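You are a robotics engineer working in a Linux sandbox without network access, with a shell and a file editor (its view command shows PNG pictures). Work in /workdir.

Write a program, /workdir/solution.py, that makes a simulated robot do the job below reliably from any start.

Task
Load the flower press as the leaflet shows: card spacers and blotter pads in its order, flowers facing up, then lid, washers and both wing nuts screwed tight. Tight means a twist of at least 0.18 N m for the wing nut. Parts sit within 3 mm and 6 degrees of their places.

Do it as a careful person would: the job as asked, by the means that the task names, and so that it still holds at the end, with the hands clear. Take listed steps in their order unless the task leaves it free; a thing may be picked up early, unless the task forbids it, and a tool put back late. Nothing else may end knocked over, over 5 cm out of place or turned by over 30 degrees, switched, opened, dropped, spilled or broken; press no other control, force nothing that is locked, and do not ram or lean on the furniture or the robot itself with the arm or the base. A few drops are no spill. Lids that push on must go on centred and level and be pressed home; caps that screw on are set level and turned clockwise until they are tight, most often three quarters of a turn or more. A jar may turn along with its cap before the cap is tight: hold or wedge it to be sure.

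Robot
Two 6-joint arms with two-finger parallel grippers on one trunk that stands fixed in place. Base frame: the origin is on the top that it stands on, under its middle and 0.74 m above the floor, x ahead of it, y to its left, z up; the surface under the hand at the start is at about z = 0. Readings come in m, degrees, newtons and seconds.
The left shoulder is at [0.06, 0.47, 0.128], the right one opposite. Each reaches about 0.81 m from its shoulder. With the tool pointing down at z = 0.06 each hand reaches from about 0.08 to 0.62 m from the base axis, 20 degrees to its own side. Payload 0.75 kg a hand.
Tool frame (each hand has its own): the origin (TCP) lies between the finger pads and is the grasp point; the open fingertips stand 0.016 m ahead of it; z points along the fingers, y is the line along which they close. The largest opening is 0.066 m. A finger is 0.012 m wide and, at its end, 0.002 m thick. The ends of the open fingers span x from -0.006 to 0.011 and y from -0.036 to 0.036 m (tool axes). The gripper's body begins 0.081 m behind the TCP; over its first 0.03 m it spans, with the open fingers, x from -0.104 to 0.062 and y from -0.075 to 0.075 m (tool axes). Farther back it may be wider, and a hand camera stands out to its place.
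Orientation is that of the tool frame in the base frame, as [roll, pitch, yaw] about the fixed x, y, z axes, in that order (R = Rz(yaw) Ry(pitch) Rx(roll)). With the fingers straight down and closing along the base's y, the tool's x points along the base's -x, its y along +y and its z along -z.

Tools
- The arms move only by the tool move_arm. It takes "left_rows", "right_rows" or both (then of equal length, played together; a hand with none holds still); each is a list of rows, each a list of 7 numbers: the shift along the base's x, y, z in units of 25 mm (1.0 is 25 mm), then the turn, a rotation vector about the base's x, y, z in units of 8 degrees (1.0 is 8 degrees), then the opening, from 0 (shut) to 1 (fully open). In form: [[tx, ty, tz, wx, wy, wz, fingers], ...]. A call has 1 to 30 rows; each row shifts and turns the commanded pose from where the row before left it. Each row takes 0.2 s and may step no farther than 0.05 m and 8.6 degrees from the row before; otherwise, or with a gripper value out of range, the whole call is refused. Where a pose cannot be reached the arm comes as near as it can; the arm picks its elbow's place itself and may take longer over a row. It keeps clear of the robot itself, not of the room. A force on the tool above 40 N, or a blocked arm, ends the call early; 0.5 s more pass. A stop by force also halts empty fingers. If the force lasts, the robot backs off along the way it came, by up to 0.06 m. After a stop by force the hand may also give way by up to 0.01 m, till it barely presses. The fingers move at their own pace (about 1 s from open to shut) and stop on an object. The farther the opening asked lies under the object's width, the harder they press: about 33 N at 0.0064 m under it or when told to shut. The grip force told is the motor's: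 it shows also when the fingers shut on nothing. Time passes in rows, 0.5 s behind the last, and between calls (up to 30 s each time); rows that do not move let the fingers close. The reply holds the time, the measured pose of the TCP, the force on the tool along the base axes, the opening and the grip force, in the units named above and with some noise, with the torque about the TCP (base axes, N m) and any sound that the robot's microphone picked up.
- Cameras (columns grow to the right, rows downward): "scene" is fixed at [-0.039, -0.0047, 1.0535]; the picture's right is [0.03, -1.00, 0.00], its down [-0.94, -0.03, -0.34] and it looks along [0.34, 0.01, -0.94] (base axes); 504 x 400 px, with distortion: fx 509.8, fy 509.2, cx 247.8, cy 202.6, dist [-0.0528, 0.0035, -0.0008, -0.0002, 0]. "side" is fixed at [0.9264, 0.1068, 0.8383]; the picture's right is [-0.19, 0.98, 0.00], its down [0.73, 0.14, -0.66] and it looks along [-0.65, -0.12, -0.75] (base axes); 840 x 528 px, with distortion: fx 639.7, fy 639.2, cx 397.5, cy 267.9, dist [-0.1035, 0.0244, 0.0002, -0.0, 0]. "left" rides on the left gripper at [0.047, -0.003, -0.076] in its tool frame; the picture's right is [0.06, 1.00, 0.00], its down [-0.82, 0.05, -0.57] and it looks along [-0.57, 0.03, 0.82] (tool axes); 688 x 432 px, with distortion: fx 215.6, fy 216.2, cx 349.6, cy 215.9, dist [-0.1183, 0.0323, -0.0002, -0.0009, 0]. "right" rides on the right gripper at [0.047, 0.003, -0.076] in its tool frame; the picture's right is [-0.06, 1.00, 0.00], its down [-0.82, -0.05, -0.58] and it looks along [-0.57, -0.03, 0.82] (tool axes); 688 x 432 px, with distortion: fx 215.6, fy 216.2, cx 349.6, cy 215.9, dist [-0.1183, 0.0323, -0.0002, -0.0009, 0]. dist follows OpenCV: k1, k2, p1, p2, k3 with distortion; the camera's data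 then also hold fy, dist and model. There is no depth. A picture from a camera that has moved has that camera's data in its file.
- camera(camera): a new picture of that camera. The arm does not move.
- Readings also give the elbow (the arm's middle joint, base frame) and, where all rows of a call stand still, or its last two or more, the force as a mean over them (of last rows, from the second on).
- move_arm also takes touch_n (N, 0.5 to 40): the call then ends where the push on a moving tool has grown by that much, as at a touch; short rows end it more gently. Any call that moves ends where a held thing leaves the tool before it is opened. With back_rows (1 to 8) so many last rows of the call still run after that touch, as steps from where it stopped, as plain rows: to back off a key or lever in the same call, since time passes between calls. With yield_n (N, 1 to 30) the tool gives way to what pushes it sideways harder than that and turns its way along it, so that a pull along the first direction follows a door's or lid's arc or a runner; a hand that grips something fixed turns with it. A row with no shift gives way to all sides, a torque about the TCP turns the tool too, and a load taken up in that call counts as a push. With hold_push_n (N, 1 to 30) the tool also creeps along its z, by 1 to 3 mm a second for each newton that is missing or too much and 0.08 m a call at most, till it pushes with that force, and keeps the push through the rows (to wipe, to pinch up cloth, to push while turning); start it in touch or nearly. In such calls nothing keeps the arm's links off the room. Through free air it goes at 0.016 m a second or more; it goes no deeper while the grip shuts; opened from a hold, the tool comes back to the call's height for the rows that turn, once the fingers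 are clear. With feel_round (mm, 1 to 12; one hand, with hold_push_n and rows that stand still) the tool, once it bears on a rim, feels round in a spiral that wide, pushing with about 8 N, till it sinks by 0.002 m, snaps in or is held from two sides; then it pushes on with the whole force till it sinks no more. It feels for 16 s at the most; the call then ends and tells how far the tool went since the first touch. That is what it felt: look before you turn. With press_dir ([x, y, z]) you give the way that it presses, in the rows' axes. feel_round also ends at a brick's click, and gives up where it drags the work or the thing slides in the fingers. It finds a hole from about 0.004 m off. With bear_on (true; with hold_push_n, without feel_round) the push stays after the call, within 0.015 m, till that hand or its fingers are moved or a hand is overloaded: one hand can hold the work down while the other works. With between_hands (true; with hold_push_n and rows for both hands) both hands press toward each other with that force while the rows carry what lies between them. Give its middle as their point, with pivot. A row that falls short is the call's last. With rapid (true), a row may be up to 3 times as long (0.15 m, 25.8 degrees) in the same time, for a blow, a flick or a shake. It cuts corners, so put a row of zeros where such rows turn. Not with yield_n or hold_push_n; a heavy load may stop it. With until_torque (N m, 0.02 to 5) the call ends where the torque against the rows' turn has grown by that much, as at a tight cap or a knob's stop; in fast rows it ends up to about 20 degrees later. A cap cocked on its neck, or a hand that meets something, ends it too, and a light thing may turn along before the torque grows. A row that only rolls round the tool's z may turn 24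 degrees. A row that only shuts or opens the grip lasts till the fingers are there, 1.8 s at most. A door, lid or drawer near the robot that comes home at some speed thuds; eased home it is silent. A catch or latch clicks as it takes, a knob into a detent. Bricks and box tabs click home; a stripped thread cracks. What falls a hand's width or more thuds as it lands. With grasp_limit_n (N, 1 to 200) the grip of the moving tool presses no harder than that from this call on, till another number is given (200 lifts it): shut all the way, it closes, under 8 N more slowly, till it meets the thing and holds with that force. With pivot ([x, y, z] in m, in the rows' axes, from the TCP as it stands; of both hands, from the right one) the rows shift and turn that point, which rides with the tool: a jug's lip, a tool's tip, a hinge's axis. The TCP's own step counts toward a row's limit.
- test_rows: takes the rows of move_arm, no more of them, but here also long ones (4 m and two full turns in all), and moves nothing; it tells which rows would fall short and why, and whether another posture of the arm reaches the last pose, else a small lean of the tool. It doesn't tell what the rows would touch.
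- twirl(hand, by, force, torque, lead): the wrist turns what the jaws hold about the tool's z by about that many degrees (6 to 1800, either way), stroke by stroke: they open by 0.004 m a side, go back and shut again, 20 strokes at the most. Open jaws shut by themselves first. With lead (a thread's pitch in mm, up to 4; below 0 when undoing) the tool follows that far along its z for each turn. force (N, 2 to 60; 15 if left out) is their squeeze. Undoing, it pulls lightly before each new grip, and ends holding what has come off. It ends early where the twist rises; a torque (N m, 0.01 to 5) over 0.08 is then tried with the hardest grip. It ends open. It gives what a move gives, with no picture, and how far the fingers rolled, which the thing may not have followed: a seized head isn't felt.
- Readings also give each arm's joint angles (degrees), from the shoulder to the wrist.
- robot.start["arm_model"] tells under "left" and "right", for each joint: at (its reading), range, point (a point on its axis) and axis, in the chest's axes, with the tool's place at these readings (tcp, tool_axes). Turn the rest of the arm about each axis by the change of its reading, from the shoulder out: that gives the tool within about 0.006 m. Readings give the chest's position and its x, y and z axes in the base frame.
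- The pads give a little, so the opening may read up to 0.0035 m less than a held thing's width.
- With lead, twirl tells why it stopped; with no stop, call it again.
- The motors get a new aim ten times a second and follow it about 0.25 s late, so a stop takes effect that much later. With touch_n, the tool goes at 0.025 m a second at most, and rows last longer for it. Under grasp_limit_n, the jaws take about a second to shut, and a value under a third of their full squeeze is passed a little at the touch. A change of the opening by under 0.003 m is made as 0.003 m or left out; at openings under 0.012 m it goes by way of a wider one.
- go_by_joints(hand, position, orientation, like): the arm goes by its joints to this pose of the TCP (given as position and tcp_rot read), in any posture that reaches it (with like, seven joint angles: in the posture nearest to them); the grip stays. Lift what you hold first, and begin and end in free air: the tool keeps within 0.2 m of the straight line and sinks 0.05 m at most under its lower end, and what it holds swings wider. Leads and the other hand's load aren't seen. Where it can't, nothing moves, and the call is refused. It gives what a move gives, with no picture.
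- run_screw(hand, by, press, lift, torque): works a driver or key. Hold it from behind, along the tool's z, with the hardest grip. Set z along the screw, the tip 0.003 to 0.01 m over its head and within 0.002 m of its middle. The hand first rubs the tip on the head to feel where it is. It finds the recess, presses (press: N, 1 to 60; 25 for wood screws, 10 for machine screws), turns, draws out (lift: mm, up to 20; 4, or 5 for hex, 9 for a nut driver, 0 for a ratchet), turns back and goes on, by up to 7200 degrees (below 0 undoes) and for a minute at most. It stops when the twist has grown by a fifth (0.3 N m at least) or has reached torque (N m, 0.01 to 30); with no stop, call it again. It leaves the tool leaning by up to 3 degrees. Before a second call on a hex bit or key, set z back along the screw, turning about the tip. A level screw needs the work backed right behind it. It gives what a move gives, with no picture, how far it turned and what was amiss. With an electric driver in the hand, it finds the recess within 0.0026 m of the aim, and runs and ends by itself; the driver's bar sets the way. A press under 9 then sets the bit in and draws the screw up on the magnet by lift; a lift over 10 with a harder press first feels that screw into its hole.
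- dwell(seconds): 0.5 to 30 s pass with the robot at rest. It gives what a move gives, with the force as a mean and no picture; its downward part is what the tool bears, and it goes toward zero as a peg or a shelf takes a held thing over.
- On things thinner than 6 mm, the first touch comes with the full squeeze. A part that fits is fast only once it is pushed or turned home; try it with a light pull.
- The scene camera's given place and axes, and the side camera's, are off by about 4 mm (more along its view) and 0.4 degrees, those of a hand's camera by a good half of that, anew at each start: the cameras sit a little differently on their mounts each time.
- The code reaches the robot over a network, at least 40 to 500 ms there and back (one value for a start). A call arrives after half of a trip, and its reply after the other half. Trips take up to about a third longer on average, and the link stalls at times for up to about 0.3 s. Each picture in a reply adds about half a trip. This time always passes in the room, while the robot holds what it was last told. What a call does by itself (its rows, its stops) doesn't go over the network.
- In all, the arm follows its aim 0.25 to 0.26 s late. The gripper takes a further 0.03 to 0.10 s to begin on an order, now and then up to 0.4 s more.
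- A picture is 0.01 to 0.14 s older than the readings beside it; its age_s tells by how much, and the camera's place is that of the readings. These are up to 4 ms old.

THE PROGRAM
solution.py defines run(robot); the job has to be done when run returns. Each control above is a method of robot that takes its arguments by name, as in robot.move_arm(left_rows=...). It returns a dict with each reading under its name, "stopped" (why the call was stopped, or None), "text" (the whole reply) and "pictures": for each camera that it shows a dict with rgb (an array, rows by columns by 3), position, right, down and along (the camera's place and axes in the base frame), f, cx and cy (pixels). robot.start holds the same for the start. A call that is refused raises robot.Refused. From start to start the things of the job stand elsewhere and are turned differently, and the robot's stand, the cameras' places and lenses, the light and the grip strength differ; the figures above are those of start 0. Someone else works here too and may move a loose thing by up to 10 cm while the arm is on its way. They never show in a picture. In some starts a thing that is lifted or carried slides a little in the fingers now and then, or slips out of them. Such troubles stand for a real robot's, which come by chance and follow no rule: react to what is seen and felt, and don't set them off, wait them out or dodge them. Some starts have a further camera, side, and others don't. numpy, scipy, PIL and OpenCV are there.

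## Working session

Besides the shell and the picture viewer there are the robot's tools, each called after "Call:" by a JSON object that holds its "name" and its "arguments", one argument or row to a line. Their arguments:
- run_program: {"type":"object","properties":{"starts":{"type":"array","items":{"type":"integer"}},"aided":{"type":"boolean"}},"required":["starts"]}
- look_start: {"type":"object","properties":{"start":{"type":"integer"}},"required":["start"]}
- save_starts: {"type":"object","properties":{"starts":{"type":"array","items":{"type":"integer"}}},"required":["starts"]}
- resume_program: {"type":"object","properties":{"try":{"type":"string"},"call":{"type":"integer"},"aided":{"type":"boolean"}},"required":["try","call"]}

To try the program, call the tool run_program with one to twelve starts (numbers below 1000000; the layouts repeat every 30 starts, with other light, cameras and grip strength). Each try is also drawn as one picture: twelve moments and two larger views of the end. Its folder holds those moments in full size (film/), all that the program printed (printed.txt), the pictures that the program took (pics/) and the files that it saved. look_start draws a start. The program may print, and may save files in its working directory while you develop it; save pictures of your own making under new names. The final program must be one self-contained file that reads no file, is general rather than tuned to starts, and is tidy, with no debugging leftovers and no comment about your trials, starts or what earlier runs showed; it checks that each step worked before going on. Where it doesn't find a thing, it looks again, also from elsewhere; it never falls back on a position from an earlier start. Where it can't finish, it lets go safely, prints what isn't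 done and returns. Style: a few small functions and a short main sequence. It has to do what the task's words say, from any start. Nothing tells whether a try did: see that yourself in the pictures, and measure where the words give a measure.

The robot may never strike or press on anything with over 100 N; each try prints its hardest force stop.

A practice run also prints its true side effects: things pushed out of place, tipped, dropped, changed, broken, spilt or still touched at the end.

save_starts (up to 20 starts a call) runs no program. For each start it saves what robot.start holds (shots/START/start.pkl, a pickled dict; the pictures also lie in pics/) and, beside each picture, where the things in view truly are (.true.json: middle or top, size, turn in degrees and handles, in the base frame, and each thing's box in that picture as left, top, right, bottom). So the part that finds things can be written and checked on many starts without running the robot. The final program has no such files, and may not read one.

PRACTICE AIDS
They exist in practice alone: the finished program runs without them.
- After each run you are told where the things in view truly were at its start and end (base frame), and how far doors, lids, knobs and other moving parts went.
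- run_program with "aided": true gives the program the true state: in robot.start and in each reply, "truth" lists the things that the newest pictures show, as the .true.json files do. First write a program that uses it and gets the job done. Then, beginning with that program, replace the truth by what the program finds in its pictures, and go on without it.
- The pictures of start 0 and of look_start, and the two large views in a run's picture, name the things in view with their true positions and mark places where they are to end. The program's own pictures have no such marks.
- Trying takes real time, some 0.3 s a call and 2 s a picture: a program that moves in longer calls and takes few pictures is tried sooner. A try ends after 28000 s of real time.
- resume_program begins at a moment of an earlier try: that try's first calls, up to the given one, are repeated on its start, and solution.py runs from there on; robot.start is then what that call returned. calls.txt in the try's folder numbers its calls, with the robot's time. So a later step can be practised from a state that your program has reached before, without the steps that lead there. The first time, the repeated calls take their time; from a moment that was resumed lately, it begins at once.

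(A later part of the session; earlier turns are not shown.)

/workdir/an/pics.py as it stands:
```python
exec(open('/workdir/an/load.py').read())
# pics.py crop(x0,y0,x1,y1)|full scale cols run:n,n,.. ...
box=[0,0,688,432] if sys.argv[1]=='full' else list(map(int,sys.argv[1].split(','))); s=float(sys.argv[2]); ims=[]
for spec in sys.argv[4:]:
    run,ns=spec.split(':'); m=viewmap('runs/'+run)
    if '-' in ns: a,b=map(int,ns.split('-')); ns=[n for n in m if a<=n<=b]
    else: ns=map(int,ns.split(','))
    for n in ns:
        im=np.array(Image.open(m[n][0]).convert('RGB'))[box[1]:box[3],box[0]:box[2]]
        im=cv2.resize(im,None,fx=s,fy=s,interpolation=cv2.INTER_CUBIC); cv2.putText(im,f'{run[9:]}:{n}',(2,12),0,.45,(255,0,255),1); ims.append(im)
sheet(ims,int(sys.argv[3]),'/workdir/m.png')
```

Call:
{"name": "run_program", "arguments": {
  "starts": [506,510,511,512,513,514,515,516,517,518,519],
  "aided": true
}}

```text
start 506: the program ran to its end; ended at 606 s after 357 calls; force stops 0; side effects: none; picture: runs/038_start506/film.png
truly, at the start (base frame, m): card spacer middle [0.342, 0.235, 0.022], turned -90.0 degrees; blotter pad middle [0.419, -0.345, 0.022], turned -90.0 degrees; card spacer middle [0.265, -0.345, 0.022], turned -90.0 degrees; blotter pad middle [0.265, 0.235, 0.022], turned -90.0 degrees; card spacer middle [0.496, 0.235, 0.022], turned -90.0 degrees; blotter pad middle [0.42, -0.055, 0.022], turned -90.0 degrees; card spacer middle [0.342, -0.345, 0.022], turned -90.0 degrees; blotter pad middle [0.419, 0.235, 0.022], turned -90.0 degrees; card spacer middle [0.496, -0.345, 0.022], turned -90.0 degrees; press lid middle [0.498, -0.055, 0.025], turned -90.0 degrees; nylon washer middle [0.41, 0.092, 0.022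], turned -90.0 degrees; nylon washer middle [0.41, -0.202, 0.022], turned -90.0 degrees; wing nut middle [0.239, 0.099, 0.017], turned 159.0 degrees; wing nut middle [0.207, -0.308, 0.005], turned 1.0 degrees; press base middle [0.33, -0.055, 0.049], turned -90.0 degrees; flower press board middle [0.38, -0.055, 0.01], turned -90.0 degrees
truly, at the end (base frame, m): card spacer middle [0.308, 0.082, 0.018], turned -118.0 degrees; blotter pad middle [0.33, -0.056, 0.032], turned -90.0 degrees; card spacer middle [0.266, -0.346, 0.022], turned -88.0 degrees; blotter pad middle [0.332, -0.056, 0.04], turned -90.0 degrees; card spacer middle [0.496, 0.235, 0.022], turned -90.0 degrees; blotter pad middle [0.42, -0.055, 0.022], turned -90.0 degrees; card spacer middle [0.331, -0.055, 0.036], turned -90.0 degrees; blotter pad middle [0.419, 0.235, 0.022], turned -90.0 degrees; card spacer middle [0.33, -0.055, 0.028], turned -90.0 degrees; press lid middle [0.498, -0.055, 0.025], turned -90.0 degrees; nylon washer middle [0.41, 0.092, 0.022], turned -90.0 degrees; nylon washer middle [0.41, -0.202, 0.022], turned -90.0 degrees; wing nut middle [0.239, 0.099, 0.017], turned 159.0 degrees; wing nut middle [0.207, -0.308, 0.005], turned 1.0 degrees; press base middle [0.331, -0.055, 0.049], turned -90.0 degrees; flower press board middle [0.38, -0.055, 0.01], turned -90.0 degrees
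<run_path>.Enough

start 510: the program ran to its end; ended at 617 s after 375 calls; force stops 0; side effects: none; picture: runs/038_start510/film.png
truly, at the start (base frame, m): card spacer middle [0.342, 0.285, 0.022], turned -90.0 degrees; blotter pad middle [0.419, -0.295, 0.022], turned -90.0 degrees; card spacer middle [0.265, -0.295, 0.022], turned -90.0 degrees; blotter pad middle [0.265, 0.285, 0.022], turned -90.0 degrees; card spacer middle [0.496, 0.285, 0.022], turned -90.0 degrees; blotter pad middle [0.42, -0.005, 0.022], turned -90.0 degrees; card spacer middle [0.342, -0.295, 0.022], turned -90.0 degrees; blotter pad middle [0.419, 0.285, 0.022], turned -90.0 degrees; card spacer middle [0.496, -0.295, 0.022], turned -90.0 degrees; press lid middle [0.498, -0.005, 0.025], turned -90.0 degrees; nylon washer middle [0.41, 0.142, 0.022], turned -90.0 degrees; nylon washer middle [0.41, -0.152, 0.022], turned -90.0 degrees; wing nut middle [0.205, 0.136, 0.006], turned 159.0 degrees; wing nut middle [0.212, 0.001, 0.005], turned -90.0 degrees; press base middle [0.33, -0.005, 0.049], turned -90.0 degrees; flower press board middle [0.38, -0.005, 0.01], turned -90.0 degrees
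truly, at the end (base frame, m): card spacer middle [0.298, -0.008, 0.032], turned -90.0 degrees; blotter pad middle [0.332, -0.007, 0.032], turned -90.0 degrees; card spacer middle [0.265, -0.295, 0.022], turned -90.0 degrees; blotter pad middle [0.332, -0.007, 0.04], turned -90.0 degrees; card spacer middle [0.496, 0.285, 0.022], turned -90.0 degrees; blotter pad middle [0.42, -0.005, 0.022], turned -90.0 degrees; card spacer middle [0.33, -0.007, 0.036], turned -90.0 degrees; blotter pad middle [0.419, 0.285, 0.022], turned -90.0 degrees; card spacer middle [0.331, -0.007, 0.028], turned -90.0 degrees; press lid middle [0.498, -0.005, 0.025], turned -90.0 degrees; nylon washer middle [0.41, 0.142, 0.022], turned -90.0 degrees; nylon washer middle [0.41, -0.152, 0.022], turned -90.0 degrees; wing nut middle [0.205, 0.136, 0.006], turned 159.0 degrees; wing nut middle [0.212, 0.001, 0.005], turned -90.0 degrees; press base middle [0.331, -0.006, 0.049], turned -90.0 degrees; flower press board middle [0.38, -0.005, 0.01], turned -90.0 degrees
<run_path>.Enough

start 511: the program ran to its end; ended at 616 s after 366 calls; force stops 0; side effects: none; picture: runs/038_start511/film.png
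truly, at the start (base frame, m): card spacer middle [0.342, 0.235, 0.022], turned -90.0 degrees; blotter pad middle [0.419, -0.345, 0.022], turned -90.0 degrees; card spacer middle [0.265, -0.345, 0.022], turned -90.0 degrees; blotter pad middle [0.265, 0.235, 0.022], turned -90.0 degrees; card spacer middle [0.496, 0.235, 0.022], turned -90.0 degrees; blotter pad middle [0.42, -0.055, 0.022], turned -90.0 degrees; card spacer middle [0.342, -0.345, 0.022], turned -90.0 degrees; blotter pad middle [0.419, 0.235, 0.022], turned -90.0 degrees; card spacer middle [0.496, -0.345, 0.022], turned -90.0 degrees; press lid middle [0.498, -0.055, 0.025], turned -90.0 degrees; nylon washer middle [0.41, 0.092, 0.022], turned -90.0 degrees; nylon washer middle [0.41, -0.202, 0.022], turned -90.0 degrees; wing nut middle [0.196, -0.129, 0.006], turned -163.0 degrees; wing nut middle [0.244, -0.075, 0.017], turned 98.0 degrees; press base middle [0.33, -0.055, 0.049], turned -90.0 degrees; flower press board middle [0.38, -0.055, 0.01], turned -90.0 degrees
truly, at the end (base frame, m): card spacer middle [0.342, 0.235, 0.022], turned -90.0 degrees; blotter pad middle [0.33, -0.055, 0.032], turned -90.0 degrees; card spacer middle [0.265, -0.345, 0.022], turned -90.0 degrees; blotter pad middle [0.331, -0.055, 0.04], turned -90.0 degrees; card spacer middle [0.496, 0.235, 0.022], turned -90.0 degrees; blotter pad middle [0.42, -0.055, 0.022], turned -90.0 degrees; card spacer middle [0.33, -0.055, 0.036], turned -90.0 degrees; blotter pad middle [0.419, 0.235, 0.022], turned -90.0 degrees; card spacer middle [0.332, -0.055, 0.028], turned -90.0 degrees; press lid middle [0.498, -0.055, 0.025], turned -90.0 degrees; nylon washer middle [0.41, 0.092, 0.022], turned -90.0 degrees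; nylon washer middle [0.41, -0.202, 0.022], turned -90.0 degrees; wing nut middle [0.195, -0.13, 0.006], turned -163.0 degrees; wing nut middle [0.209, -0.076, 0.01], turned 74.0 degrees; press base middle [0.331, -0.055, 0.049], turned -90.0 degrees; flower press board middle [0.38, -0.055, 0.01], turned -90.0 degrees
<run_path>.Enough

start 512: the program ran to its end; ended at 605 s after 373 calls; force stops 0; side effects: none; picture: runs/038_start512/film.png
truly, at the start (base frame, m): card spacer middle [0.342, 0.235, 0.022], turned -90.0 degrees; blotter pad middle [0.419, -0.345, 0.022], turned -90.0 degrees; card spacer middle [0.265, -0.345, 0.022], turned -90.0 degrees; blotter pad middle [0.265, 0.235, 0.022], turned -90.0 degrees; card spacer middle [0.496, 0.235, 0.022], turned -90.0 degrees; blotter pad middle [0.42, -0.055, 0.022], turned -90.0 degrees; card spacer middle [0.342, -0.345, 0.022], turned -90.0 degrees; blotter pad middle [0.419, 0.235, 0.022], turned -90.0 degrees; card spacer middle [0.496, -0.345, 0.022], turned -90.0 degrees; press lid middle [0.498, -0.055, 0.025], turned -90.0 degrees; nylon washer middle [0.41, 0.092, 0.022], turned -90.0 degrees; nylon washer middle [0.41, -0.202, 0.022], turned -90.0 degrees; wing nut middle [0.285, -0.086, 0.017], turned 96.0 degrees; wing nut middle [0.206, -0.405, 0.006], turned -121.0 degrees; press base middle [0.33, -0.055, 0.049], turned -90.0 degrees; flower press board middle [0.38, -0.055, 0.01], turned -90.0 degrees
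truly, at the end (base frame, m): card spacer middle [0.342, 0.235, 0.022], turned -90.0 degrees; blotter pad middle [0.331, -0.054, 0.032], turned -90.0 degrees; card spacer middle [0.33, -0.054, 0.044], turned -90.0 degrees; blotter pad middle [0.331, -0.054, 0.04], turned -90.0 degrees; card spacer middle [0.496, 0.235, 0.022], turned -90.0 degrees; blotter pad middle [0.241, -0.068, 0.014], turned -99.0 degrees; card spacer middle [0.329, -0.055, 0.028], turned -90.0 degrees; blotter pad middle [0.419, 0.235, 0.022], turned -90.0 degrees; card spacer middle [0.33, -0.054, 0.036], turned -90.0 degrees; press lid middle [0.498, -0.055, 0.025], turned -90.0 degrees; nylon washer middle [0.41, 0.092, 0.022], turned -90.0 degrees; nylon washer middle [0.41, -0.202, 0.022], turned -90.0 degrees; wing nut middle [0.214, -0.088, 0.006], turned 89.0 degrees; wing nut middle [0.205, -0.406, 0.006], turned -121.0 degrees; press base middle [0.331, -0.054, 0.049], turned -90.0 degrees; flower press board middle [0.38, -0.055, 0.01], turned -90.0 degrees
<run_path>.Enough

start 513: the program ran to its end; ended at 664 s after 432 calls; force stops 0; side effects: none; picture: runs/038_start513/film.png
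truly, at the start (base frame, m): card spacer middle [0.342, 0.235, 0.022], turned -90.0 degrees; blotter pad middle [0.419, -0.345, 0.022], turned -90.0 degrees; card spacer middle [0.265, -0.345, 0.022], turned -90.0 degrees; blotter pad middle [0.265, 0.235, 0.022], turned -90.0 degrees; card spacer middle [0.496, 0.235, 0.022], turned -90.0 degrees; blotter pad middle [0.42, -0.055, 0.022], turned -90.0 degrees; card spacer middle [0.342, -0.345, 0.022], turned -90.0 degrees; blotter pad middle [0.419, 0.235, 0.022], turned -90.0 degrees; card spacer middle [0.496, -0.345, 0.022], turned -90.0 degrees; press lid middle [0.498, -0.055, 0.025], turned -90.0 degrees; nylon washer middle [0.41, 0.092, 0.022], turned -90.0 degrees; nylon washer middle [0.41, -0.202, 0.022], turned -90.0 degrees; wing nut middle [0.253, 0.055, 0.017], turned -61.0 degrees; wing nut middle [0.204, 0.055, 0.006], turned 87.0 degrees; press base middle [0.33, -0.055, 0.049], turned -90.0 degrees; flower press board middle [0.38, -0.055, 0.01], turned -90.0 degrees
truly, at the end (base frame, m): card spacer middle [0.294, 0.054, 0.036], turned -91.0 degrees; blotter pad middle [0.33, -0.053, 0.032], turned -90.0 degrees; card spacer middle [0.265, -0.345, 0.022], turned -90.0 degrees; blotter pad middle [0.331, -0.055, 0.04], turned -90.0 degrees; card spacer middle [0.329, -0.055, 0.044], turned -90.0 degrees; blotter pad middle [0.421, -0.056, 0.022], turned -91.0 degrees; card spacer middle [0.329, -0.053, 0.036], turned -90.0 degrees; blotter pad middle [0.419, 0.235, 0.022], turned -90.0 degrees; card spacer middle [0.33, -0.053, 0.028], turned -90.0 degrees; press lid middle [0.498, -0.055, 0.025], turned -90.0 degrees; nylon washer middle [0.41, 0.092, 0.022], turned -90.0 degrees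; nylon washer middle [0.395, -0.201, 0.018], turned -90.0 degrees; wing nut middle [0.252, 0.054, 0.017], turned -65.0 degrees; wing nut middle [0.204, 0.056, 0.006], turned 87.0 degrees; press base middle [0.329, -0.054, 0.049], turned -90.0 degrees; flower press board middle [0.38, -0.055, 0.01], turned -90.0 degrees
<run_path>.Enough

start 514: the program ran to its end; ended at 646 s after 400 calls; force stops 0; side effects: none; picture: runs/038_start514/film.png
truly, at the start (base frame, m): card spacer middle [0.342, 0.235, 0.022], turned -90.0 degrees; blotter pad middle [0.419, -0.345, 0.022], turned -90.0 degrees; card spacer middle [0.265, -0.345, 0.022], turned -90.0 degrees; blotter pad middle [0.265, 0.235, 0.022], turned -90.0 degrees; card spacer middle [0.496, 0.235, 0.022], turned -90.0 degrees; blotter pad middle [0.42, -0.055, 0.022], turned -90.0 degrees; card spacer middle [0.342, -0.345, 0.022], turned -90.0 degrees; blotter pad middle [0.419, 0.235, 0.022], turned -90.0 degrees; card spacer middle [0.496, -0.345, 0.022], turned -90.0 degrees; press lid middle [0.498, -0.055, 0.025], turned -90.0 degrees; nylon washer middle [0.41, 0.092, 0.022], turned -90.0 degrees; nylon washer middle [0.41, -0.202, 0.022], turned -90.0 degrees; wing nut middle [0.333, -0.217, 0.017], turned -170.0 degrees; wing nut middle [0.201, -0.011, 0.006], turned 42.0 degrees; press base middle [0.33, -0.055, 0.049], turned -90.0 degrees; flower press board middle [0.38, -0.055, 0.01], turned -90.0 degrees
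truly, at the end (base frame, m): card spacer middle [0.342, 0.235, 0.022], turned -90.0 degrees; blotter pad middle [0.331, -0.054, 0.032], turned -90.0 degrees; card spacer middle [0.331, -0.053, 0.028], turned -89.0 degrees; blotter pad middle [0.33, -0.055, 0.04], turned -90.0 degrees; card spacer middle [0.332, -0.056, 0.044], turned -90.0 degrees; blotter pad middle [0.379, -0.067, 0.021], turned -89.0 degrees; card spacer middle [0.331, -0.054, 0.036], turned -90.0 degrees; blotter pad middle [0.419, 0.235, 0.022], turned -90.0 degrees; card spacer middle [0.496, -0.345, 0.022], turned -90.0 degrees; press lid middle [0.498, -0.055, 0.025], turned -90.0 degrees; nylon washer middle [0.408, 0.093, 0.022], turned -90.0 degrees; nylon washer middle [0.41, -0.202, 0.022], turned -90.0 degrees; wing nut middle [0.333, -0.217, 0.017], turned -170.0 degrees; wing nut middle [0.201, -0.011, 0.006], turned 42.0 degrees; press base middle [0.33, -0.055, 0.049], turned -90.0 degrees; flower press board middle [0.38, -0.055, 0.01], turned -90.0 degrees
<run_path>.Enough

start 515: the program ran to its end; ended at 664 s after 458 calls; force stops 0; side effects: none; picture: runs/038_start515/film.png
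truly, at the start (base frame, m): card spacer middle [0.342, 0.235, 0.022], turned -90.0 degrees; blotter pad middle [0.419, -0.345, 0.022], turned -90.0 degrees; card spacer middle [0.265, -0.345, 0.022], turned -90.0 degrees; blotter pad middle [0.265, 0.235, 0.022], turned -90.0 degrees; card spacer middle [0.496, 0.235, 0.022], turned -90.0 degrees; blotter pad middle [0.42, -0.055, 0.022], turned -90.0 degrees; card spacer middle [0.342, -0.345, 0.022], turned -90.0 degrees; blotter pad middle [0.419, 0.235, 0.022], turned -90.0 degrees; card spacer middle [0.496, -0.345, 0.022], turned -90.0 degrees; press lid middle [0.498, -0.055, 0.025], turned -90.0 degrees; nylon washer middle [0.41, 0.092, 0.022], turned -90.0 degrees; nylon washer middle [0.41, -0.202, 0.022], turned -90.0 degrees; wing nut middle [0.259, -0.044, 0.017], turned 111.0 degrees; wing nut middle [0.213, -0.213, 0.008], turned 14.0 degrees; press base middle [0.33, -0.055, 0.049], turned -90.0 degrees; flower press board middle [0.38, -0.055, 0.01], turned -90.0 degrees
truly, at the end (base frame, m): card spacer middle [0.343, 0.235, 0.022], turned -90.0 degrees; blotter pad middle [0.333, -0.057, 0.032], turned -90.0 degrees; card spacer middle [0.334, -0.055, 0.028], turned -90.0 degrees; blotter pad middle [0.333, -0.057, 0.04], turned -90.0 degrees; card spacer middle [0.334, -0.057, 0.044], turned -90.0 degrees; blotter pad middle [0.299, -0.072, 0.033], turned -90.0 degrees; card spacer middle [0.333, -0.057, 0.036], turned -90.0 degrees; blotter pad middle [0.421, 0.235, 0.022], turned -90.0 degrees; card spacer middle [0.497, -0.346, 0.022], turned -90.0 degrees; press lid middle [0.499, -0.055, 0.025], turned -90.0 degrees; nylon washer middle [0.411, 0.092, 0.022], turned -90.0 degrees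; nylon washer middle [0.411, -0.202, 0.022], turned -90.0 degrees; wing nut middle [0.21, -0.045, 0.006], turned 115.0 degrees; wing nut middle [0.213, -0.213, 0.008], turned 13.0 degrees; press base middle [0.332, -0.056, 0.049], turned -90.0 degrees; flower press board middle [0.381, -0.055, 0.01], turned -90.0 degrees
<run_path>.Enough

start 516: the program ran to its end; ended at 653 s after 360 calls; force stops 0; side effects: none; picture: runs/038_start516/film.png
truly, at the start (base frame, m): card spacer middle [0.342, 0.235, 0.022], turned -90.0 degrees; blotter pad middle [0.419, -0.345, 0.022], turned -90.0 degrees; card spacer middle [0.265, -0.345, 0.022], turned -90.0 degrees; blotter pad middle [0.265, 0.235, 0.022], turned -90.0 degrees; card spacer middle [0.496, 0.235, 0.022], turned -90.0 degrees; blotter pad middle [0.42, -0.055, 0.022], turned -90.0 degrees; card spacer middle [0.342, -0.345, 0.022], turned -90.0 degrees; blotter pad middle [0.419, 0.235, 0.022], turned -90.0 degrees; card spacer middle [0.496, -0.345, 0.022], turned -90.0 degrees; press lid middle [0.498, -0.055, 0.025], turned -90.0 degrees; nylon washer middle [0.41, 0.092, 0.022], turned -90.0 degrees; nylon washer middle [0.41, -0.202, 0.022], turned -90.0 degrees; wing nut middle [0.26, -0.161, 0.017], turned 81.0 degrees; wing nut middle [0.215, -0.061, 0.005], turned 90.0 degrees; press base middle [0.33, -0.055, 0.049], turned -90.0 degrees; flower press board middle [0.38, -0.055, 0.01], turned -90.0 degrees
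truly, at the end (base frame, m): card spacer middle [0.331, -0.056, 0.038], turned -90.0 degrees; blotter pad middle [0.332, -0.056, 0.032], turned -90.0 degrees; card spacer middle [0.268, -0.117, 0.031], turned -92.0 degrees; blotter pad middle [0.332, -0.056, 0.042], turned -90.0 degrees; card spacer middle [0.496, 0.235, 0.022], turned -90.0 degrees; blotter pad middle [0.42, -0.055, 0.022], turned -90.0 degrees; card spacer middle [0.31, -0.217, 0.029], turned -90.0 degrees; blotter pad middle [0.419, 0.235, 0.022], turned -90.0 degrees; card spacer middle [0.331, -0.056, 0.028], turned -91.0 degrees; press lid middle [0.498, -0.055, 0.025], turned -90.0 degrees; nylon washer middle [0.41, 0.092, 0.022], turned -90.0 degrees; nylon washer middle [0.41, -0.202, 0.022], turned -90.0 degrees; wing nut middle [0.258, -0.159, 0.018], turned 80.0 degrees; wing nut middle [0.215, -0.061, 0.005], turned 90.0 degrees; press base middle [0.331, -0.056, 0.049], turned -90.0 degrees; flower press board middle [0.38, -0.055, 0.01], turned -90.0 degrees
<run_path>.Enough

start 517: the program ran to its end; ended at 646 s after 415 calls; force stops 0; side effects: none; picture: runs/038_start517/film.png
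truly, at the start (base frame, m): card spacer middle [0.342, 0.335, 0.022], turned -90.0 degrees; blotter pad middle [0.419, -0.245, 0.022], turned -90.0 degrees; card spacer middle [0.265, -0.245, 0.022], turned -90.0 degrees; blotter pad middle [0.265, 0.335, 0.022], turned -90.0 degrees; card spacer middle [0.496, 0.335, 0.022], turned -90.0 degrees; blotter pad middle [0.42, 0.045, 0.022], turned -90.0 degrees; card spacer middle [0.342, -0.245, 0.022], turned -90.0 degrees; blotter pad middle [0.419, 0.335, 0.022], turned -90.0 degrees; card spacer middle [0.496, -0.245, 0.022], turned -90.0 degrees; press lid middle [0.498, 0.045, 0.025], turned -90.0 degrees; nylon washer middle [0.41, 0.192, 0.022], turned -90.0 degrees; nylon washer middle [0.41, -0.102, 0.022], turned -90.0 degrees; wing nut middle [0.21, 0.293, 0.008], turned -5.0 degrees; wing nut middle [0.205, -0.21, 0.006], turned -76.0 degrees; press base middle [0.33, 0.045, 0.049], turned -90.0 degrees; flower press board middle [0.38, 0.045, 0.01], turned -90.0 degrees
truly, at the end (base frame, m): card spacer middle [0.342, 0.335, 0.022], turned -90.0 degrees; blotter pad middle [0.329, 0.047, 0.032], turned -90.0 degrees; card spacer middle [0.33, 0.047, 0.036], turned -90.0 degrees; blotter pad middle [0.331, 0.047, 0.04], turned -90.0 degrees; card spacer middle [0.33, 0.046, 0.044], turned -90.0 degrees; blotter pad middle [0.364, 0.054, 0.033], turned -90.0 degrees; card spacer middle [0.332, 0.047, 0.028], turned -90.0 degrees; blotter pad middle [0.419, 0.335, 0.022], turned -90.0 degrees; card spacer middle [0.496, -0.245, 0.022], turned -90.0 degrees; press lid middle [0.498, 0.045, 0.025], turned -90.0 degrees; nylon washer middle [0.41, 0.192, 0.022], turned -90.0 degrees; nylon washer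 middle [0.41, -0.102, 0.022], turned -90.0 degrees; wing nut middle [0.21, 0.293, 0.008], turned -6.0 degrees; wing nut middle [0.205, -0.211, 0.006], turned -75.0 degrees; press base middle [0.33, 0.046, 0.049], turned -90.0 degrees; flower press board middle [0.38, 0.045, 0.01], turned -90.0 degrees
<run_path>.Enough

start 518: the program ran to its end; ended at 602 s after 445 calls; force stops 0; side effects: none; picture: runs/038_start518/film.png
truly, at the start (base frame, m): card spacer middle [0.342, 0.235, 0.022], turned -90.0 degrees; blotter pad middle [0.419, -0.345, 0.022], turned -90.0 degrees; card spacer middle [0.265, -0.345, 0.022], turned -90.0 degrees; blotter pad middle [0.265, 0.235, 0.022], turned -90.0 degrees; card spacer middle [0.496, 0.235, 0.022], turned -90.0 degrees; blotter pad middle [0.42, -0.055, 0.022], turned -90.0 degrees; card spacer middle [0.342, -0.345, 0.022], turned -90.0 degrees; blotter pad middle [0.419, 0.235, 0.022], turned -90.0 degrees; card spacer middle [0.496, -0.345, 0.022], turned -90.0 degrees; press lid middle [0.498, -0.055, 0.025], turned -90.0 degrees; nylon washer middle [0.41, 0.092, 0.022], turned -90.0 degrees; nylon washer middle [0.41, -0.202, 0.022], turned -90.0 degrees; wing nut middle [0.235, 0.01, 0.017], turned 112.0 degrees; wing nut middle [0.202, -0.327, 0.006], turned -63.0 degrees; press base middle [0.33, -0.055, 0.049], turned -90.0 degrees; flower press board middle [0.38, -0.055, 0.01], turned -90.0 degrees
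truly, at the end (base frame, m): card spacer middle [0.332, -0.055, 0.044], turned -90.0 degrees; blotter pad middle [0.33, -0.053, 0.032], turned -90.0 degrees; card spacer middle [0.265, -0.345, 0.022], turned -90.0 degrees; blotter pad middle [0.33, -0.054, 0.04], turned -90.0 degrees; card spacer middle [0.496, 0.235, 0.022], turned -90.0 degrees; blotter pad middle [0.258, -0.069, 0.014], turned -91.0 degrees; card spacer middle [0.33, -0.054, 0.036], turned -90.0 degrees; blotter pad middle [0.419, 0.235, 0.022], turned -90.0 degrees; card spacer middle [0.33, -0.053, 0.028], turned -90.0 degrees; press lid middle [0.498, -0.055, 0.025], turned -90.0 degrees; nylon washer middle [0.41, 0.092, 0.022], turned -90.0 degrees; nylon washer middle [0.41, -0.202, 0.022], turned -90.0 degrees; wing nut middle [0.23, 0.009, 0.018], turned 114.0 degrees; wing nut middle [0.202, -0.327, 0.006], turned -63.0 degrees; press base middle [0.331, -0.054, 0.049], turned -90.0 degrees; flower press board middle [0.38, -0.055, 0.01], turned -90.0 degrees
<run_path>.Enough

start 519: the program ran to its end; ended at 603 s after 396 calls; force stops 0; side effects: none; picture: runs/038_start519/film.png
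truly, at the start (base frame, m): card spacer middle [0.342, 0.235, 0.022], turned -90.0 degrees; blotter pad middle [0.419, -0.345, 0.022], turned -90.0 degrees; card spacer middle [0.265, -0.345, 0.022], turned -90.0 degrees; blotter pad middle [0.265, 0.235, 0.022], turned -90.0 degrees; card spacer middle [0.496, 0.235, 0.022], turned -90.0 degrees; blotter pad middle [0.42, -0.055, 0.022], turned -90.0 degrees; card spacer middle [0.342, -0.345, 0.022], turned -90.0 degrees; blotter pad middle [0.419, 0.235, 0.022], turned -90.0 degrees; card spacer middle [0.496, -0.345, 0.022], turned -90.0 degrees; press lid middle [0.498, -0.055, 0.025], turned -90.0 degrees; nylon washer middle [0.41, 0.092, 0.022], turned -90.0 degrees; nylon washer middle [0.41, -0.202, 0.022], turned -90.0 degrees; wing nut middle [0.208, -0.121, 0.007], turned 145.0 degrees; wing nut middle [0.261, -0.156, 0.017], turned 140.0 degrees; press base middle [0.33, -0.055, 0.049], turned -90.0 degrees; flower press board middle [0.38, -0.055, 0.01], turned -90.0 degrees
truly, at the end (base frame, m): card spacer middle [0.33, -0.055, 0.046], turned -90.0 degrees; blotter pad middle [0.329, -0.056, 0.032], turned -90.0 degrees; card spacer middle [0.265, -0.345, 0.022], turned -90.0 degrees; blotter pad middle [0.328, -0.056, 0.04], turned -90.0 degrees; card spacer middle [0.496, 0.235, 0.022], turned -90.0 degrees; blotter pad middle [0.37, -0.067, 0.029], turned -90.0 degrees; card spacer middle [0.328, -0.056, 0.036], turned -90.0 degrees; blotter pad middle [0.419, 0.235, 0.022], turned -90.0 degrees; card spacer middle [0.328, -0.056, 0.028], turned -90.0 degrees; press lid middle [0.498, -0.055, 0.025], turned -90.0 degrees; nylon washer middle [0.41, 0.092, 0.022], turned -90.0 degrees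; nylon washer middle [0.41, -0.202, 0.022], turned -90.0 degrees; wing nut middle [0.208, -0.121, 0.007], turned 145.0 degrees; wing nut middle [0.261, -0.156, 0.017], turned 140.0 degrees; press base middle [0.329, -0.056, 0.049], turned -90.0 degrees; flower press board middle [0.38, -0.055, 0.01], turned -90.0 degrees
Not finished, as there is no room to grasp the yellow blotter pad. Not fitted or not tight: yellow blotter pad, card spacer, green blotter pad, card spacer, lid, washer, washer, wing nut, wing nut.
```

```bash
cd /workdir; for s in 506 510 511 512 513 514 515 516 517 518 519; do echo "== $s"; grep -E "DROP|nudge|SETBACK|placed|LIES" runs/038_start$s/log.txt | grep -v "forced drop" | sed -E 's/SETBACK stack_plate \([^)]*\)/SB/; s/\.0([],])/\1/g; s/there is no room to grasp.*/no room/; s/placed ([a-z]*).*/OK \1/; s/nudge (left|right) \[[^]]*\]/nudge/; s/^\[([0-9]+) [0-9]+\]/\1/' | awk '/DROP/{printf "\n"; d=1; print; next} /LIES/{if(d){d=0;next}} {printf "%s; ",$0}' | cut -c1-620; echo; done
```

```text
== 506

62 DROP card 0.6748 [([19, -99, 26], -106, 8)]
96 OK card; 
112 DROP pink 1 [([-58, -18, 14], -90, 0)]
119 nudge lean 0 yaw -90 tilt 0.0863 -0.01; 123 SB no room; 130 LIES [([-85, -15, 14], -91, 0)]; 168 OK pink; 
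184 DROP card 0.5814 [([-30, -134, 32], -90, 4)]
265 OK card; 277 SB stopped in row 6 (left hand): the held thing left the tool; 284 LIES [([-66, 284, 22], -90, 0)]; 313 OK blue; 
329 DROP card 0.5495 [([-36, 143, 27], -99, 33)]
350 SB the fingers have missed the card spacer; 357 LIES [([-22, 138, 18], -118, 3)]; 

== 510
72 OK card; 102 OK pink; 131 OK card; 159 OK blue; 
175 DROP card 0.6524 [([-35, 114, 30], -91, 42)]
196 SB the fingers have missed the card spacer; 203 LIES [([-43, 122, 18], -95, 171)]; 238 SB the card spacer is not where it should be; 246 LIES [([-34, -3, 33], -90, 122)]; 267 nudge lean 0 yaw -90 tilt 58.11 -0.01; 272 SB no room; 279 LIES [([-31, -2, 32], -90, 128)]; 300 nudge lean 0 yaw -90 tilt 51.86 -0.014; 304 SB no room; 311 LIES [([-31, -2, 32], -90, 129)]; 332 nudge lean 0 yaw -90 tilt 51.28 -0.01; 336 SB no room; 343 LIES [([-30, -2, 32], -90, 129)]; 364 nudge lean 0 yaw -90 tilt 51.09 -0.014; 368 SB no room; 375 LIES [([-30, -2, 32], -90, 129)]; 

== 511

62 DROP card 0.5998 [([37, -127, 24], -88, 23)]
108 SB the right hand has lost its hold; 117 LIES [([40, -127, 23], -87, 21)]; 182 OK card; 
198 DROP pink 0.8842 [([-41, -52, 24], -90, 25)]
235 OK pink; 
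253 DROP card 0.86 [([-50, -57, 18], -90, 8)]
266 nudge lean 0 yaw -90 tilt 6.299 -0.01; 270 SB no room; 277 LIES [([-55, -57, 17], -92, 8)]; 277 nudge lean 0 yaw -90 tilt 1.785 -0.014; 281 SB no room; 288 LIES [([-77, -54, 14], -95, 0)]; 315 OK card; 
332 DROP blue 0.5231 [([-61, 152, 14], -90, 0)]
366 OK blue; 

== 512

62 DROP card 0.8293 [([-45, -70, 27], -88, 11)]
99 OK card; 
116 DROP pink 1 [([-57, -20, 26], -90, 8)]
157 OK pink; 
175 DROP card 0.4426 [([-60, -173, 18], -90, 3)]
210 OK card; 
227 DROP blue 1 [([-60, -173, 18], -90, 3), ([-56, 19, 24], -91, 8)]
234 nudge lean 0 yaw -90 tilt 0.3739 -0.01; 239 SB no room; 246 LIES [([-60, -172, 18], -90, 3), ([-83, 22, 23], -105, 6)]; 274 OK blue; 
295 DROP card 0.3959 [([-59, -113, 17], -91, 7)]
339 OK card; 
355 DROP yellow 0.8125 [([-63, -17, 17], -91, 174)]
362 nudge lean 0 yaw -90 tilt 0.1292 -0.01; 366 SB no room; 373 LIES [([-88, -15, 14], -99, 180)]; 

== 513

64 DROP card 0.4659 [([60, -163, 26], -90, 9)]
77 SB the card spacer is not where it should be; 85 LIES [([61, -163, 26], -90, 9)]; 115 OK card; 
133 DROP pink 0.5167 [([21, -148, 29], -100, 2)]
184 OK pink; 
202 DROP card 0.8135 [([-47, -70, 25], -91, 29)]
241 OK card; 
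258 DROP blue 0.4628 [([-61, 168, 26], -87, 3)]
315 OK blue; 
333 DROP card 0.6566 [([-41, 115, 30], -91, 44)]
355 SB the fingers have missed the card spacer; 362 LIES [([-37, 110, 36], -91, 90)]; 432 OK card; 

== 514
73 OK card; 
89 DROP pink 0.6518 [([-38, -111, 25], -76, 28)]
111 SB the fingers have missed the pink blotter pad; 119 LIES [([-39, -107, 25], -74, 29)]; 150 OK pink; 
166 DROP card 0.7903 [([-52, -77, 25], -90, 29)]
208 OK card; 
225 DROP blue 0.6446 [([-68, 115, 14], -90, 0)]
258 OK blue; 
275 DROP card 0.3522 [([77, 191, 26], -90, 0)]
311 OK card; 
331 DROP yellow 0.5318 [([41, -15, 21], -89, 177)]

== 515

63 DROP card 1 [([-60, -23, 22], -88, 19)]
70 nudge lean 0 yaw -90 tilt 19.35 -0.01; 74 SB no room; 81 LIES [([-102, -21, 15], -79, 3)]; 111 OK card; 
127 DROP pink 0.7359 [([-23, -90, 31], -66, 11)]
167 OK pink; 
184 DROP card 0.5643 [([-29, -141, 27], -89, 9)]
217 OK card; 
234 DROP blue 0.6916 [([-59, 104, 17], -90, 7)]
244 SB the blue blotter pad is not where it should be; 252 LIES [([-59, 104, 17], -90, 7)]; 262 SB the fingers have missed the blue blotter pad; 269 LIES [([-58, 104, 14], -91, 0)]; 310 OK blue; 
327 DROP card 0.4858 [([54, 159, 26], -90, 0)]
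402 OK card; 
419 DROP yellow 0.8237 [([-33, -17, 33], -90, 57)]
447 nudge lean 0 yaw -90 tilt 57.54 -0.01; 451 SB no room; 458 LIES [([-34, -17, 33], -90, 57)]; 

== 516
74 OK card; 107 OK pink; 
128 DROP card 0.4974 [([-17, -158, 31], -90, 4)]
206 OK card; 
222 DROP blue 0.6338 [([-57, 121, 14], -90, 0), ([-16, -158, 31], -90, 4)]
261 OK blue; 
321 DROP card 0.8492 [([-60, -59, 31], -92, 23), ([-18, -159, 29], -90, 5)]
352 SB the card spacer is not where it should be; 360 LIES [([-60, -59, 31], -92, 23), ([-18, -159, 29], -90, 5)]; 

== 517

62 DROP card 0.4896 [([-23, -159, 27], -90, 1)]
114 OK card; 
130 DROP pink 0.648 [([-5, -120, 58], -87, 32)]
163 OK pink; 
180 DROP card 0.5556 [([-62, -143, 14], -90, 0)]
217 OK card; 
236 DROP blue 0.7532 [([-59, 88, 14], -90, 0)]
271 OK blue; 
288 DROP card 0.8602 [([-62, 60, 14], -88, 180)]
295 nudge lean 0 yaw 90 tilt 0.3514 -0.01; 299 SB no room; 306 LIES [([-87, 58, 14], -88, 180)]; 348 OK card; 
367 DROP yellow 0.398 [([33, 8, 33], -90, 57)]

== 518
73 OK card; 131 OK pink; 158 OK card; 
175 DROP blue 0.5825 [([-54, 134, 14], -88, 0)]
209 OK blue; 
229 DROP card 0.635 [([-26, 120, 35], -92, 14)]
263 OK card; 
284 DROP yellow 0.6533 [([-44, -16, 18], -90, 178)]
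291 nudge lean 12 yaw -90 tilt 0.1532 -0.01; 295 SB no room; 302 LIES [([-68, -14, 14], -91, 180)]; 305 SB the yellow blotter pad lies with its flowers down; 313 LIES [([-68, -14, 14], -91, 180)]; 316 SB the yellow blotter pad lies with its flowers down; 324 LIES [([-68, -14, 14], -91, 180)]; 327 SB the yellow blotter pad lies with its flowers down; 335 LIES [([-68, -14, 14], -91, 180)]; 338 SB the yellow blotter pad lies with its flowers down; 346 LIES [([-68, -14, 14], -91, 180)]; 349 SB the yellow blotter pad lies with its flowers down; 357 LIES [([-68, -14, 14], -91, 180)]; 360 SB the yellow blotter pad lies 

== 519
74 OK card; 100 OK pink; 126 OK card; 170 OK blue; 199 OK card; 
216 DROP yellow 0.5564 [([43, -12, 33], -90, 152)]
226 SB the yellow blotter pad lies with its flowers down; 234 LIES [([43, -12, 33], -90, 152)]; 237 SB the yellow blotter pad lies with its flowers down; 245 LIES [([43, -12, 33], -90, 152)]; 248 SB the yellow blotter pad lies with its flowers down; 256 LIES [([43, -12, 33], -90, 152)]; 259 SB the yellow blotter pad lies with its flowers down; 267 LIES [([43, -12, 33], -90, 152)]; 270 SB the yellow blotter pad lies with its flowers down; 278 LIES [([43, -12, 33], -90, 152)]; 288 SB the fingers have missed the yellow blotter pad; 295 LIES [([36, -12, 30], -90, 138)]; 295 nudge lean 0 yaw -90 tilt 42.44 -0.01; 299 
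```

```bash
cd /workdir; awk -F'[][ ]' '$2>=175 && $2<=246' runs/038_start510/log.txt | cut -c1-170; echo; awk -F'[][ ]' '$2>=128 && $2<=210' runs/038_start516/log.txt | cut -c1-170; python3 an/pics.py full 0.5 4 038_start510:203-246 038_start516:135-150
```

```text
[175 264] DROP card 0.6524 [([-35.0, 114.0, 30.0], -91.0, 42)]
[175 264] SETBACK stack_plate ('card',) forced drop
[182 271] LIES [([-35.0, 114.0, 30.0], -91.0, 42)]
[182 271] grasp card left yaw 88.74 lean 26.03 [287.47 107.64  31.31] 0.056
[196 291] gripped card 0.0029 32.5 [  0.87  -4.89   4.88 -20.77  -7.44   5.26]
[196 291] SETBACK stack_plate ('card',) the fingers have missed the card spacer
[203 300] LIES [([-43.0, 122.0, 18.0], -95.0, 171)]
[203 300] grasp card left yaw 85.13 lean 19.61 [281.02 115.3   19.09] 0.066
[217 317] gripped card 0.0467 31.5 [ 5.64  2.87 -2.33  2.23 -1.38 13.09]
[221 322] held card 0.75 [  -3.35    2.02    6.93 -148.24   62.98    5.63]
[224 326] held card 0.72 [ -0.82  -1.02  -3.24  50.86  -3.04 -11.81]
[230 333] aligned [ 0.42  0.41  0.78 -1.14 -3.49  3.07]
[233 336] held card 0.92 [-0.38 -0.59 -1.49 24.52 -8.24 -5.17]
[233 336] entered [ -0.54   0.11   0.04 -26.59  11.33   6.66]
[238 342] SETBACK stack_plate ('card',) the card spacer is not where it should be
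[246 351] LIES [([-34.0, -3.0, 33.0], -90.0, 122)]

[128 219] DROP card 0.4974 [([-17.0, -158.0, 31.0], -90.0, 4)]
[128 219] SETBACK stack_plate ('card',) forced drop
[135 228] LIES [([-17.0, -158.0, 31.0], -90.0, 4)]
[178 326] grasp card left yaw 89.89 lean 19.92 [339.24 233.48  23.91] 0.066
[188 343] gripped card 0.0467 33.4 [ 0.67 -0.07 -0.34 -1.64  0.07 -0.57]
[192 350] held card 0.95 [-0.89  0.21  0.12  0.72 -2.26 -7.69]
[195 355] held card 0.80 [-0.18  0.02 -0.39  1.17 -4.67 -1.34]
[198 360] aligned [ 0.08 -0.25  1.18 -1.06 -1.45 -0.25]
[201 363] held card 0.85 [ 0.13 -0.28  0.24  1.98 13.96  0.44]
[201 363] entered [  0.12  -0.32  -0.31   0.59 -15.25  -4.49]
[206 371] placed card [ 0.61 -0.24  0.89 -4.6  -0.22  3.15]
[206 371] STEP stack_plate ('blue',)
[206 371] studs-base [-3.55 -1.82] 10 cal 1.32
[206 371] grasp blue left yaw 89.9 lean 20 [262.38 233.63  23.85] 0.066
```

View /workdir/m.png

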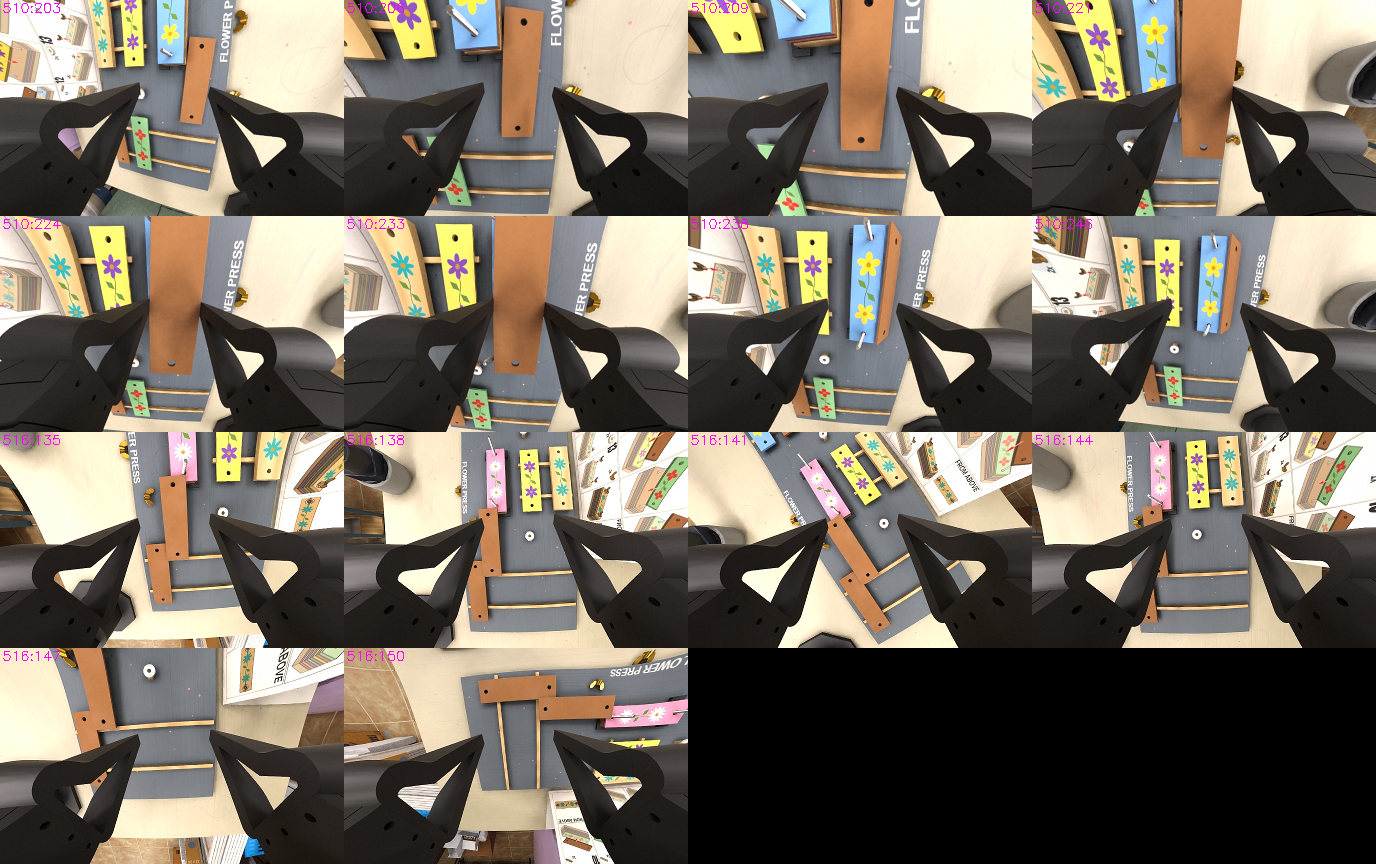

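```bash
cd /workdir; for s in 506 510 511 512 513 514 515 516 517 518 519; do grep -E "LIES|grasp |gripped|held" runs/038_start$s/log.txt | awk -v s=$s '/LIES/{l=$0; f=1; next} /grasp /{g=$0; next} /gripped/{if(f){print s, l; print "    ", g; print "    ", $0; h=1}; f=0; next} /held/{if(h){print "    ", $0}; h=0}' ; done | sed -E 's/\.0([],])/\1/g; s/ +/ /g' | cut -c1-120 | awk '/LIES/{keep=($0 ~ /, (1[1-9]|[2-6][0-9]|1[2-6][0-9])\)\]/)} keep'
```

```text
506 [336 574] LIES [([-36, 142, 27], -99, 33)]
 [336 574] grasp card left yaw 80.69 lean 17.71 [294.83 85.39 28.51] 0.066
 [350 596] gripped card 0 14.4 [ 3.13 1.03 2.99 -5.76 0.55 17.26]
510 [182 271] LIES [([-35, 114, 30], -91, 42)]
 [182 271] grasp card left yaw 88.74 lean 26.03 [287.47 107.64 31.31] 0.056
 [196 291] gripped card 0.0029 32.5 [ 0.87 -4.89 4.88 -20.77 -7.44 5.26]
511 [69 128] LIES [([38, -127, 24], -88, 23)]
 [90 168] grasp card right yaw -88.21 lean 14.96 [ 368.74 -184.03 26.36] 0.066
 [104 191] gripped card 0.0464 33.6 [-4.45 -0.12 -0.02 -3.25 10.06 6.75]
511 [117 212] LIES [([40, -127, 23], -87, 21)]
 [138 253] grasp card right yaw -87.89 lean 21.03 [ 371.71 -183.81 23.95] 0.066
 [147 270] gripped card 0.0462 33 [-0.7 0.8 0.4 -2.03 -0.97 0.99]
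 [151 275] held card 0.93 [ 0.41 -0.55 -0.17 0.01 7.61 1.95]
511 [205 351] LIES [([-41, -52, 24], -90, 25)]
 [205 351] grasp pink right yaw -270 lean 26.16 [ 290.23 -108.12 25.23] 0.056
 [216 376] gripped pink 0.0468 33.2 [ 0.48 -0.24 0.3 -1.79 -0.69 -3.93]
 [220 381] held pink 0.98 [-0.73 0.04 -0.1 1.71 10.72 -2.48]
512 [69 133] LIES [([-45, -70, 27], -88, 11)]
 [69 133] grasp card right yaw -87.88 lean 24.87 [ 282.81 -122.69 27.98] 0.066
 [79 148] gripped card 0.0469 22.8 [ 0.73 0.3 0.62 0.61 0.13 -6.31]
 [83 153] held card 1.00 [ -0.42 0.25 -0.31 1.97 -13.99 4.36]
513 [209 311] LIES [([-47, -70, 25], -91, 29)]
 [209 311] grasp card right yaw -90.66 lean 23.1 [ 287.57 -127.06 27.27] 0.066
 [224 331] gripped card 0.0458 32.8 [ 2.81 -1.62 0.69 -0.64 -2.72 -9.82]
 [228 337] held card 0.94 [-1.26 0.67 0.8 9.71 27.07 1.45]
513 [340 491] LIES [([-41, 115, 30], -91, 44)]
 [340 491] grasp card right yaw -91.25 lean 21.37 [292.81 57.3 31.13] 0.056
 [355 516] gripped card 0.0029 33.4 [ 5.8 -1.43 -3.79 3.18 0.4 -10.78]
514 [96 164] LIES [([-38, -111, 25], -76, 28)]
 [96 164] grasp pink right yaw -255 lean 16.22 [ 308.16 -160.99 26.84] 0.066
 [111 197] gripped pink 0.0322 33.1 [ -9.56 1.38 -6.73 1.17 10.2 -17.38]
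514 [119 207] LIES [([-39, -107, 25], -74, 29)]
 [119 207] grasp pink right yaw -73.17 lean 16.32 [ 307.31 -157.75 27.42] 0.066
 [133 230] gripped pink 0.0444 32.7 [ 2.21 -2.27 0.31 -3.2 -5.67 0.11]
 [137 236] held pink 0.95 [ -0.68 0.72 -1.02 -12.54 -21.72 16.9 ]
514 [173 284] LIES [([-52, -77, 25], -90, 29)]
 [173 284] grasp card right yaw -89.55 lean 23.01 [ 293.99 -127.87 27.45] 0.066
 [185 302] gripped card 0.0455 32.5 [ 3.77 -1.19 1.13 5.08 -1.08 -6.41]
 [189 308] held card 0.94 [-2.07 0.69 1.34 2.32 20.83 6.57]
515 [134 202] LIES [([-23, -89, 31], -66, 11)]
 [134 202] grasp pink right yaw -66.52 lean 29.67 [ 310.21 -142.06 32.26] 0.066
 [143 214] gripped pink 0.0468 30.3 [-0.04 0.39 0.53 0.19 -4.5 -0.87]
 [147 220] held pink 0.93 [-0.02 -0.53 -0.05 4.63 -6.94 -2.17]
517 [137 231] LIES [([-6, -120, 58], -87, 32)]
 [137 231] grasp pink right yaw -87.12 lean 51.5 [326.35 -75.18 60.74] 0.066
 [146 245] gripped pink 0.047 28.5 [ 0.05 0.36 1.29 0.06 -2.06 0.89]
 [150 251] held pink 0.95 [ 0.25 -0.47 -0.07 -1.04 -1.36 -3.56]
518 [236 330] LIES [([-25, 120, 35], -92, 14)]
 [236 330] grasp card left yaw 87.88 lean 34.3 [294.98 66.32 37.29] 0.066
 [245 344] gripped card 0.0468 32.9 [ 1.11 1.04 1.34 -0.04 -0.56 -1.2 ]
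 [249 349] held card 0.90 [-1.14 0.24 -0.59 0.37 2.27 -2.44]
519 [278 372] LIES [([43, -12, 33], -90, 152)]
 [278 372] grasp yellow right yaw -90.43 lean 27.1 [379.64 -68.36 34.58] 0.066
 [288 386] gripped yellow 0 25.3 [-3.14 3.11 -1.48 -2.08 5.74 6.5 ]
```

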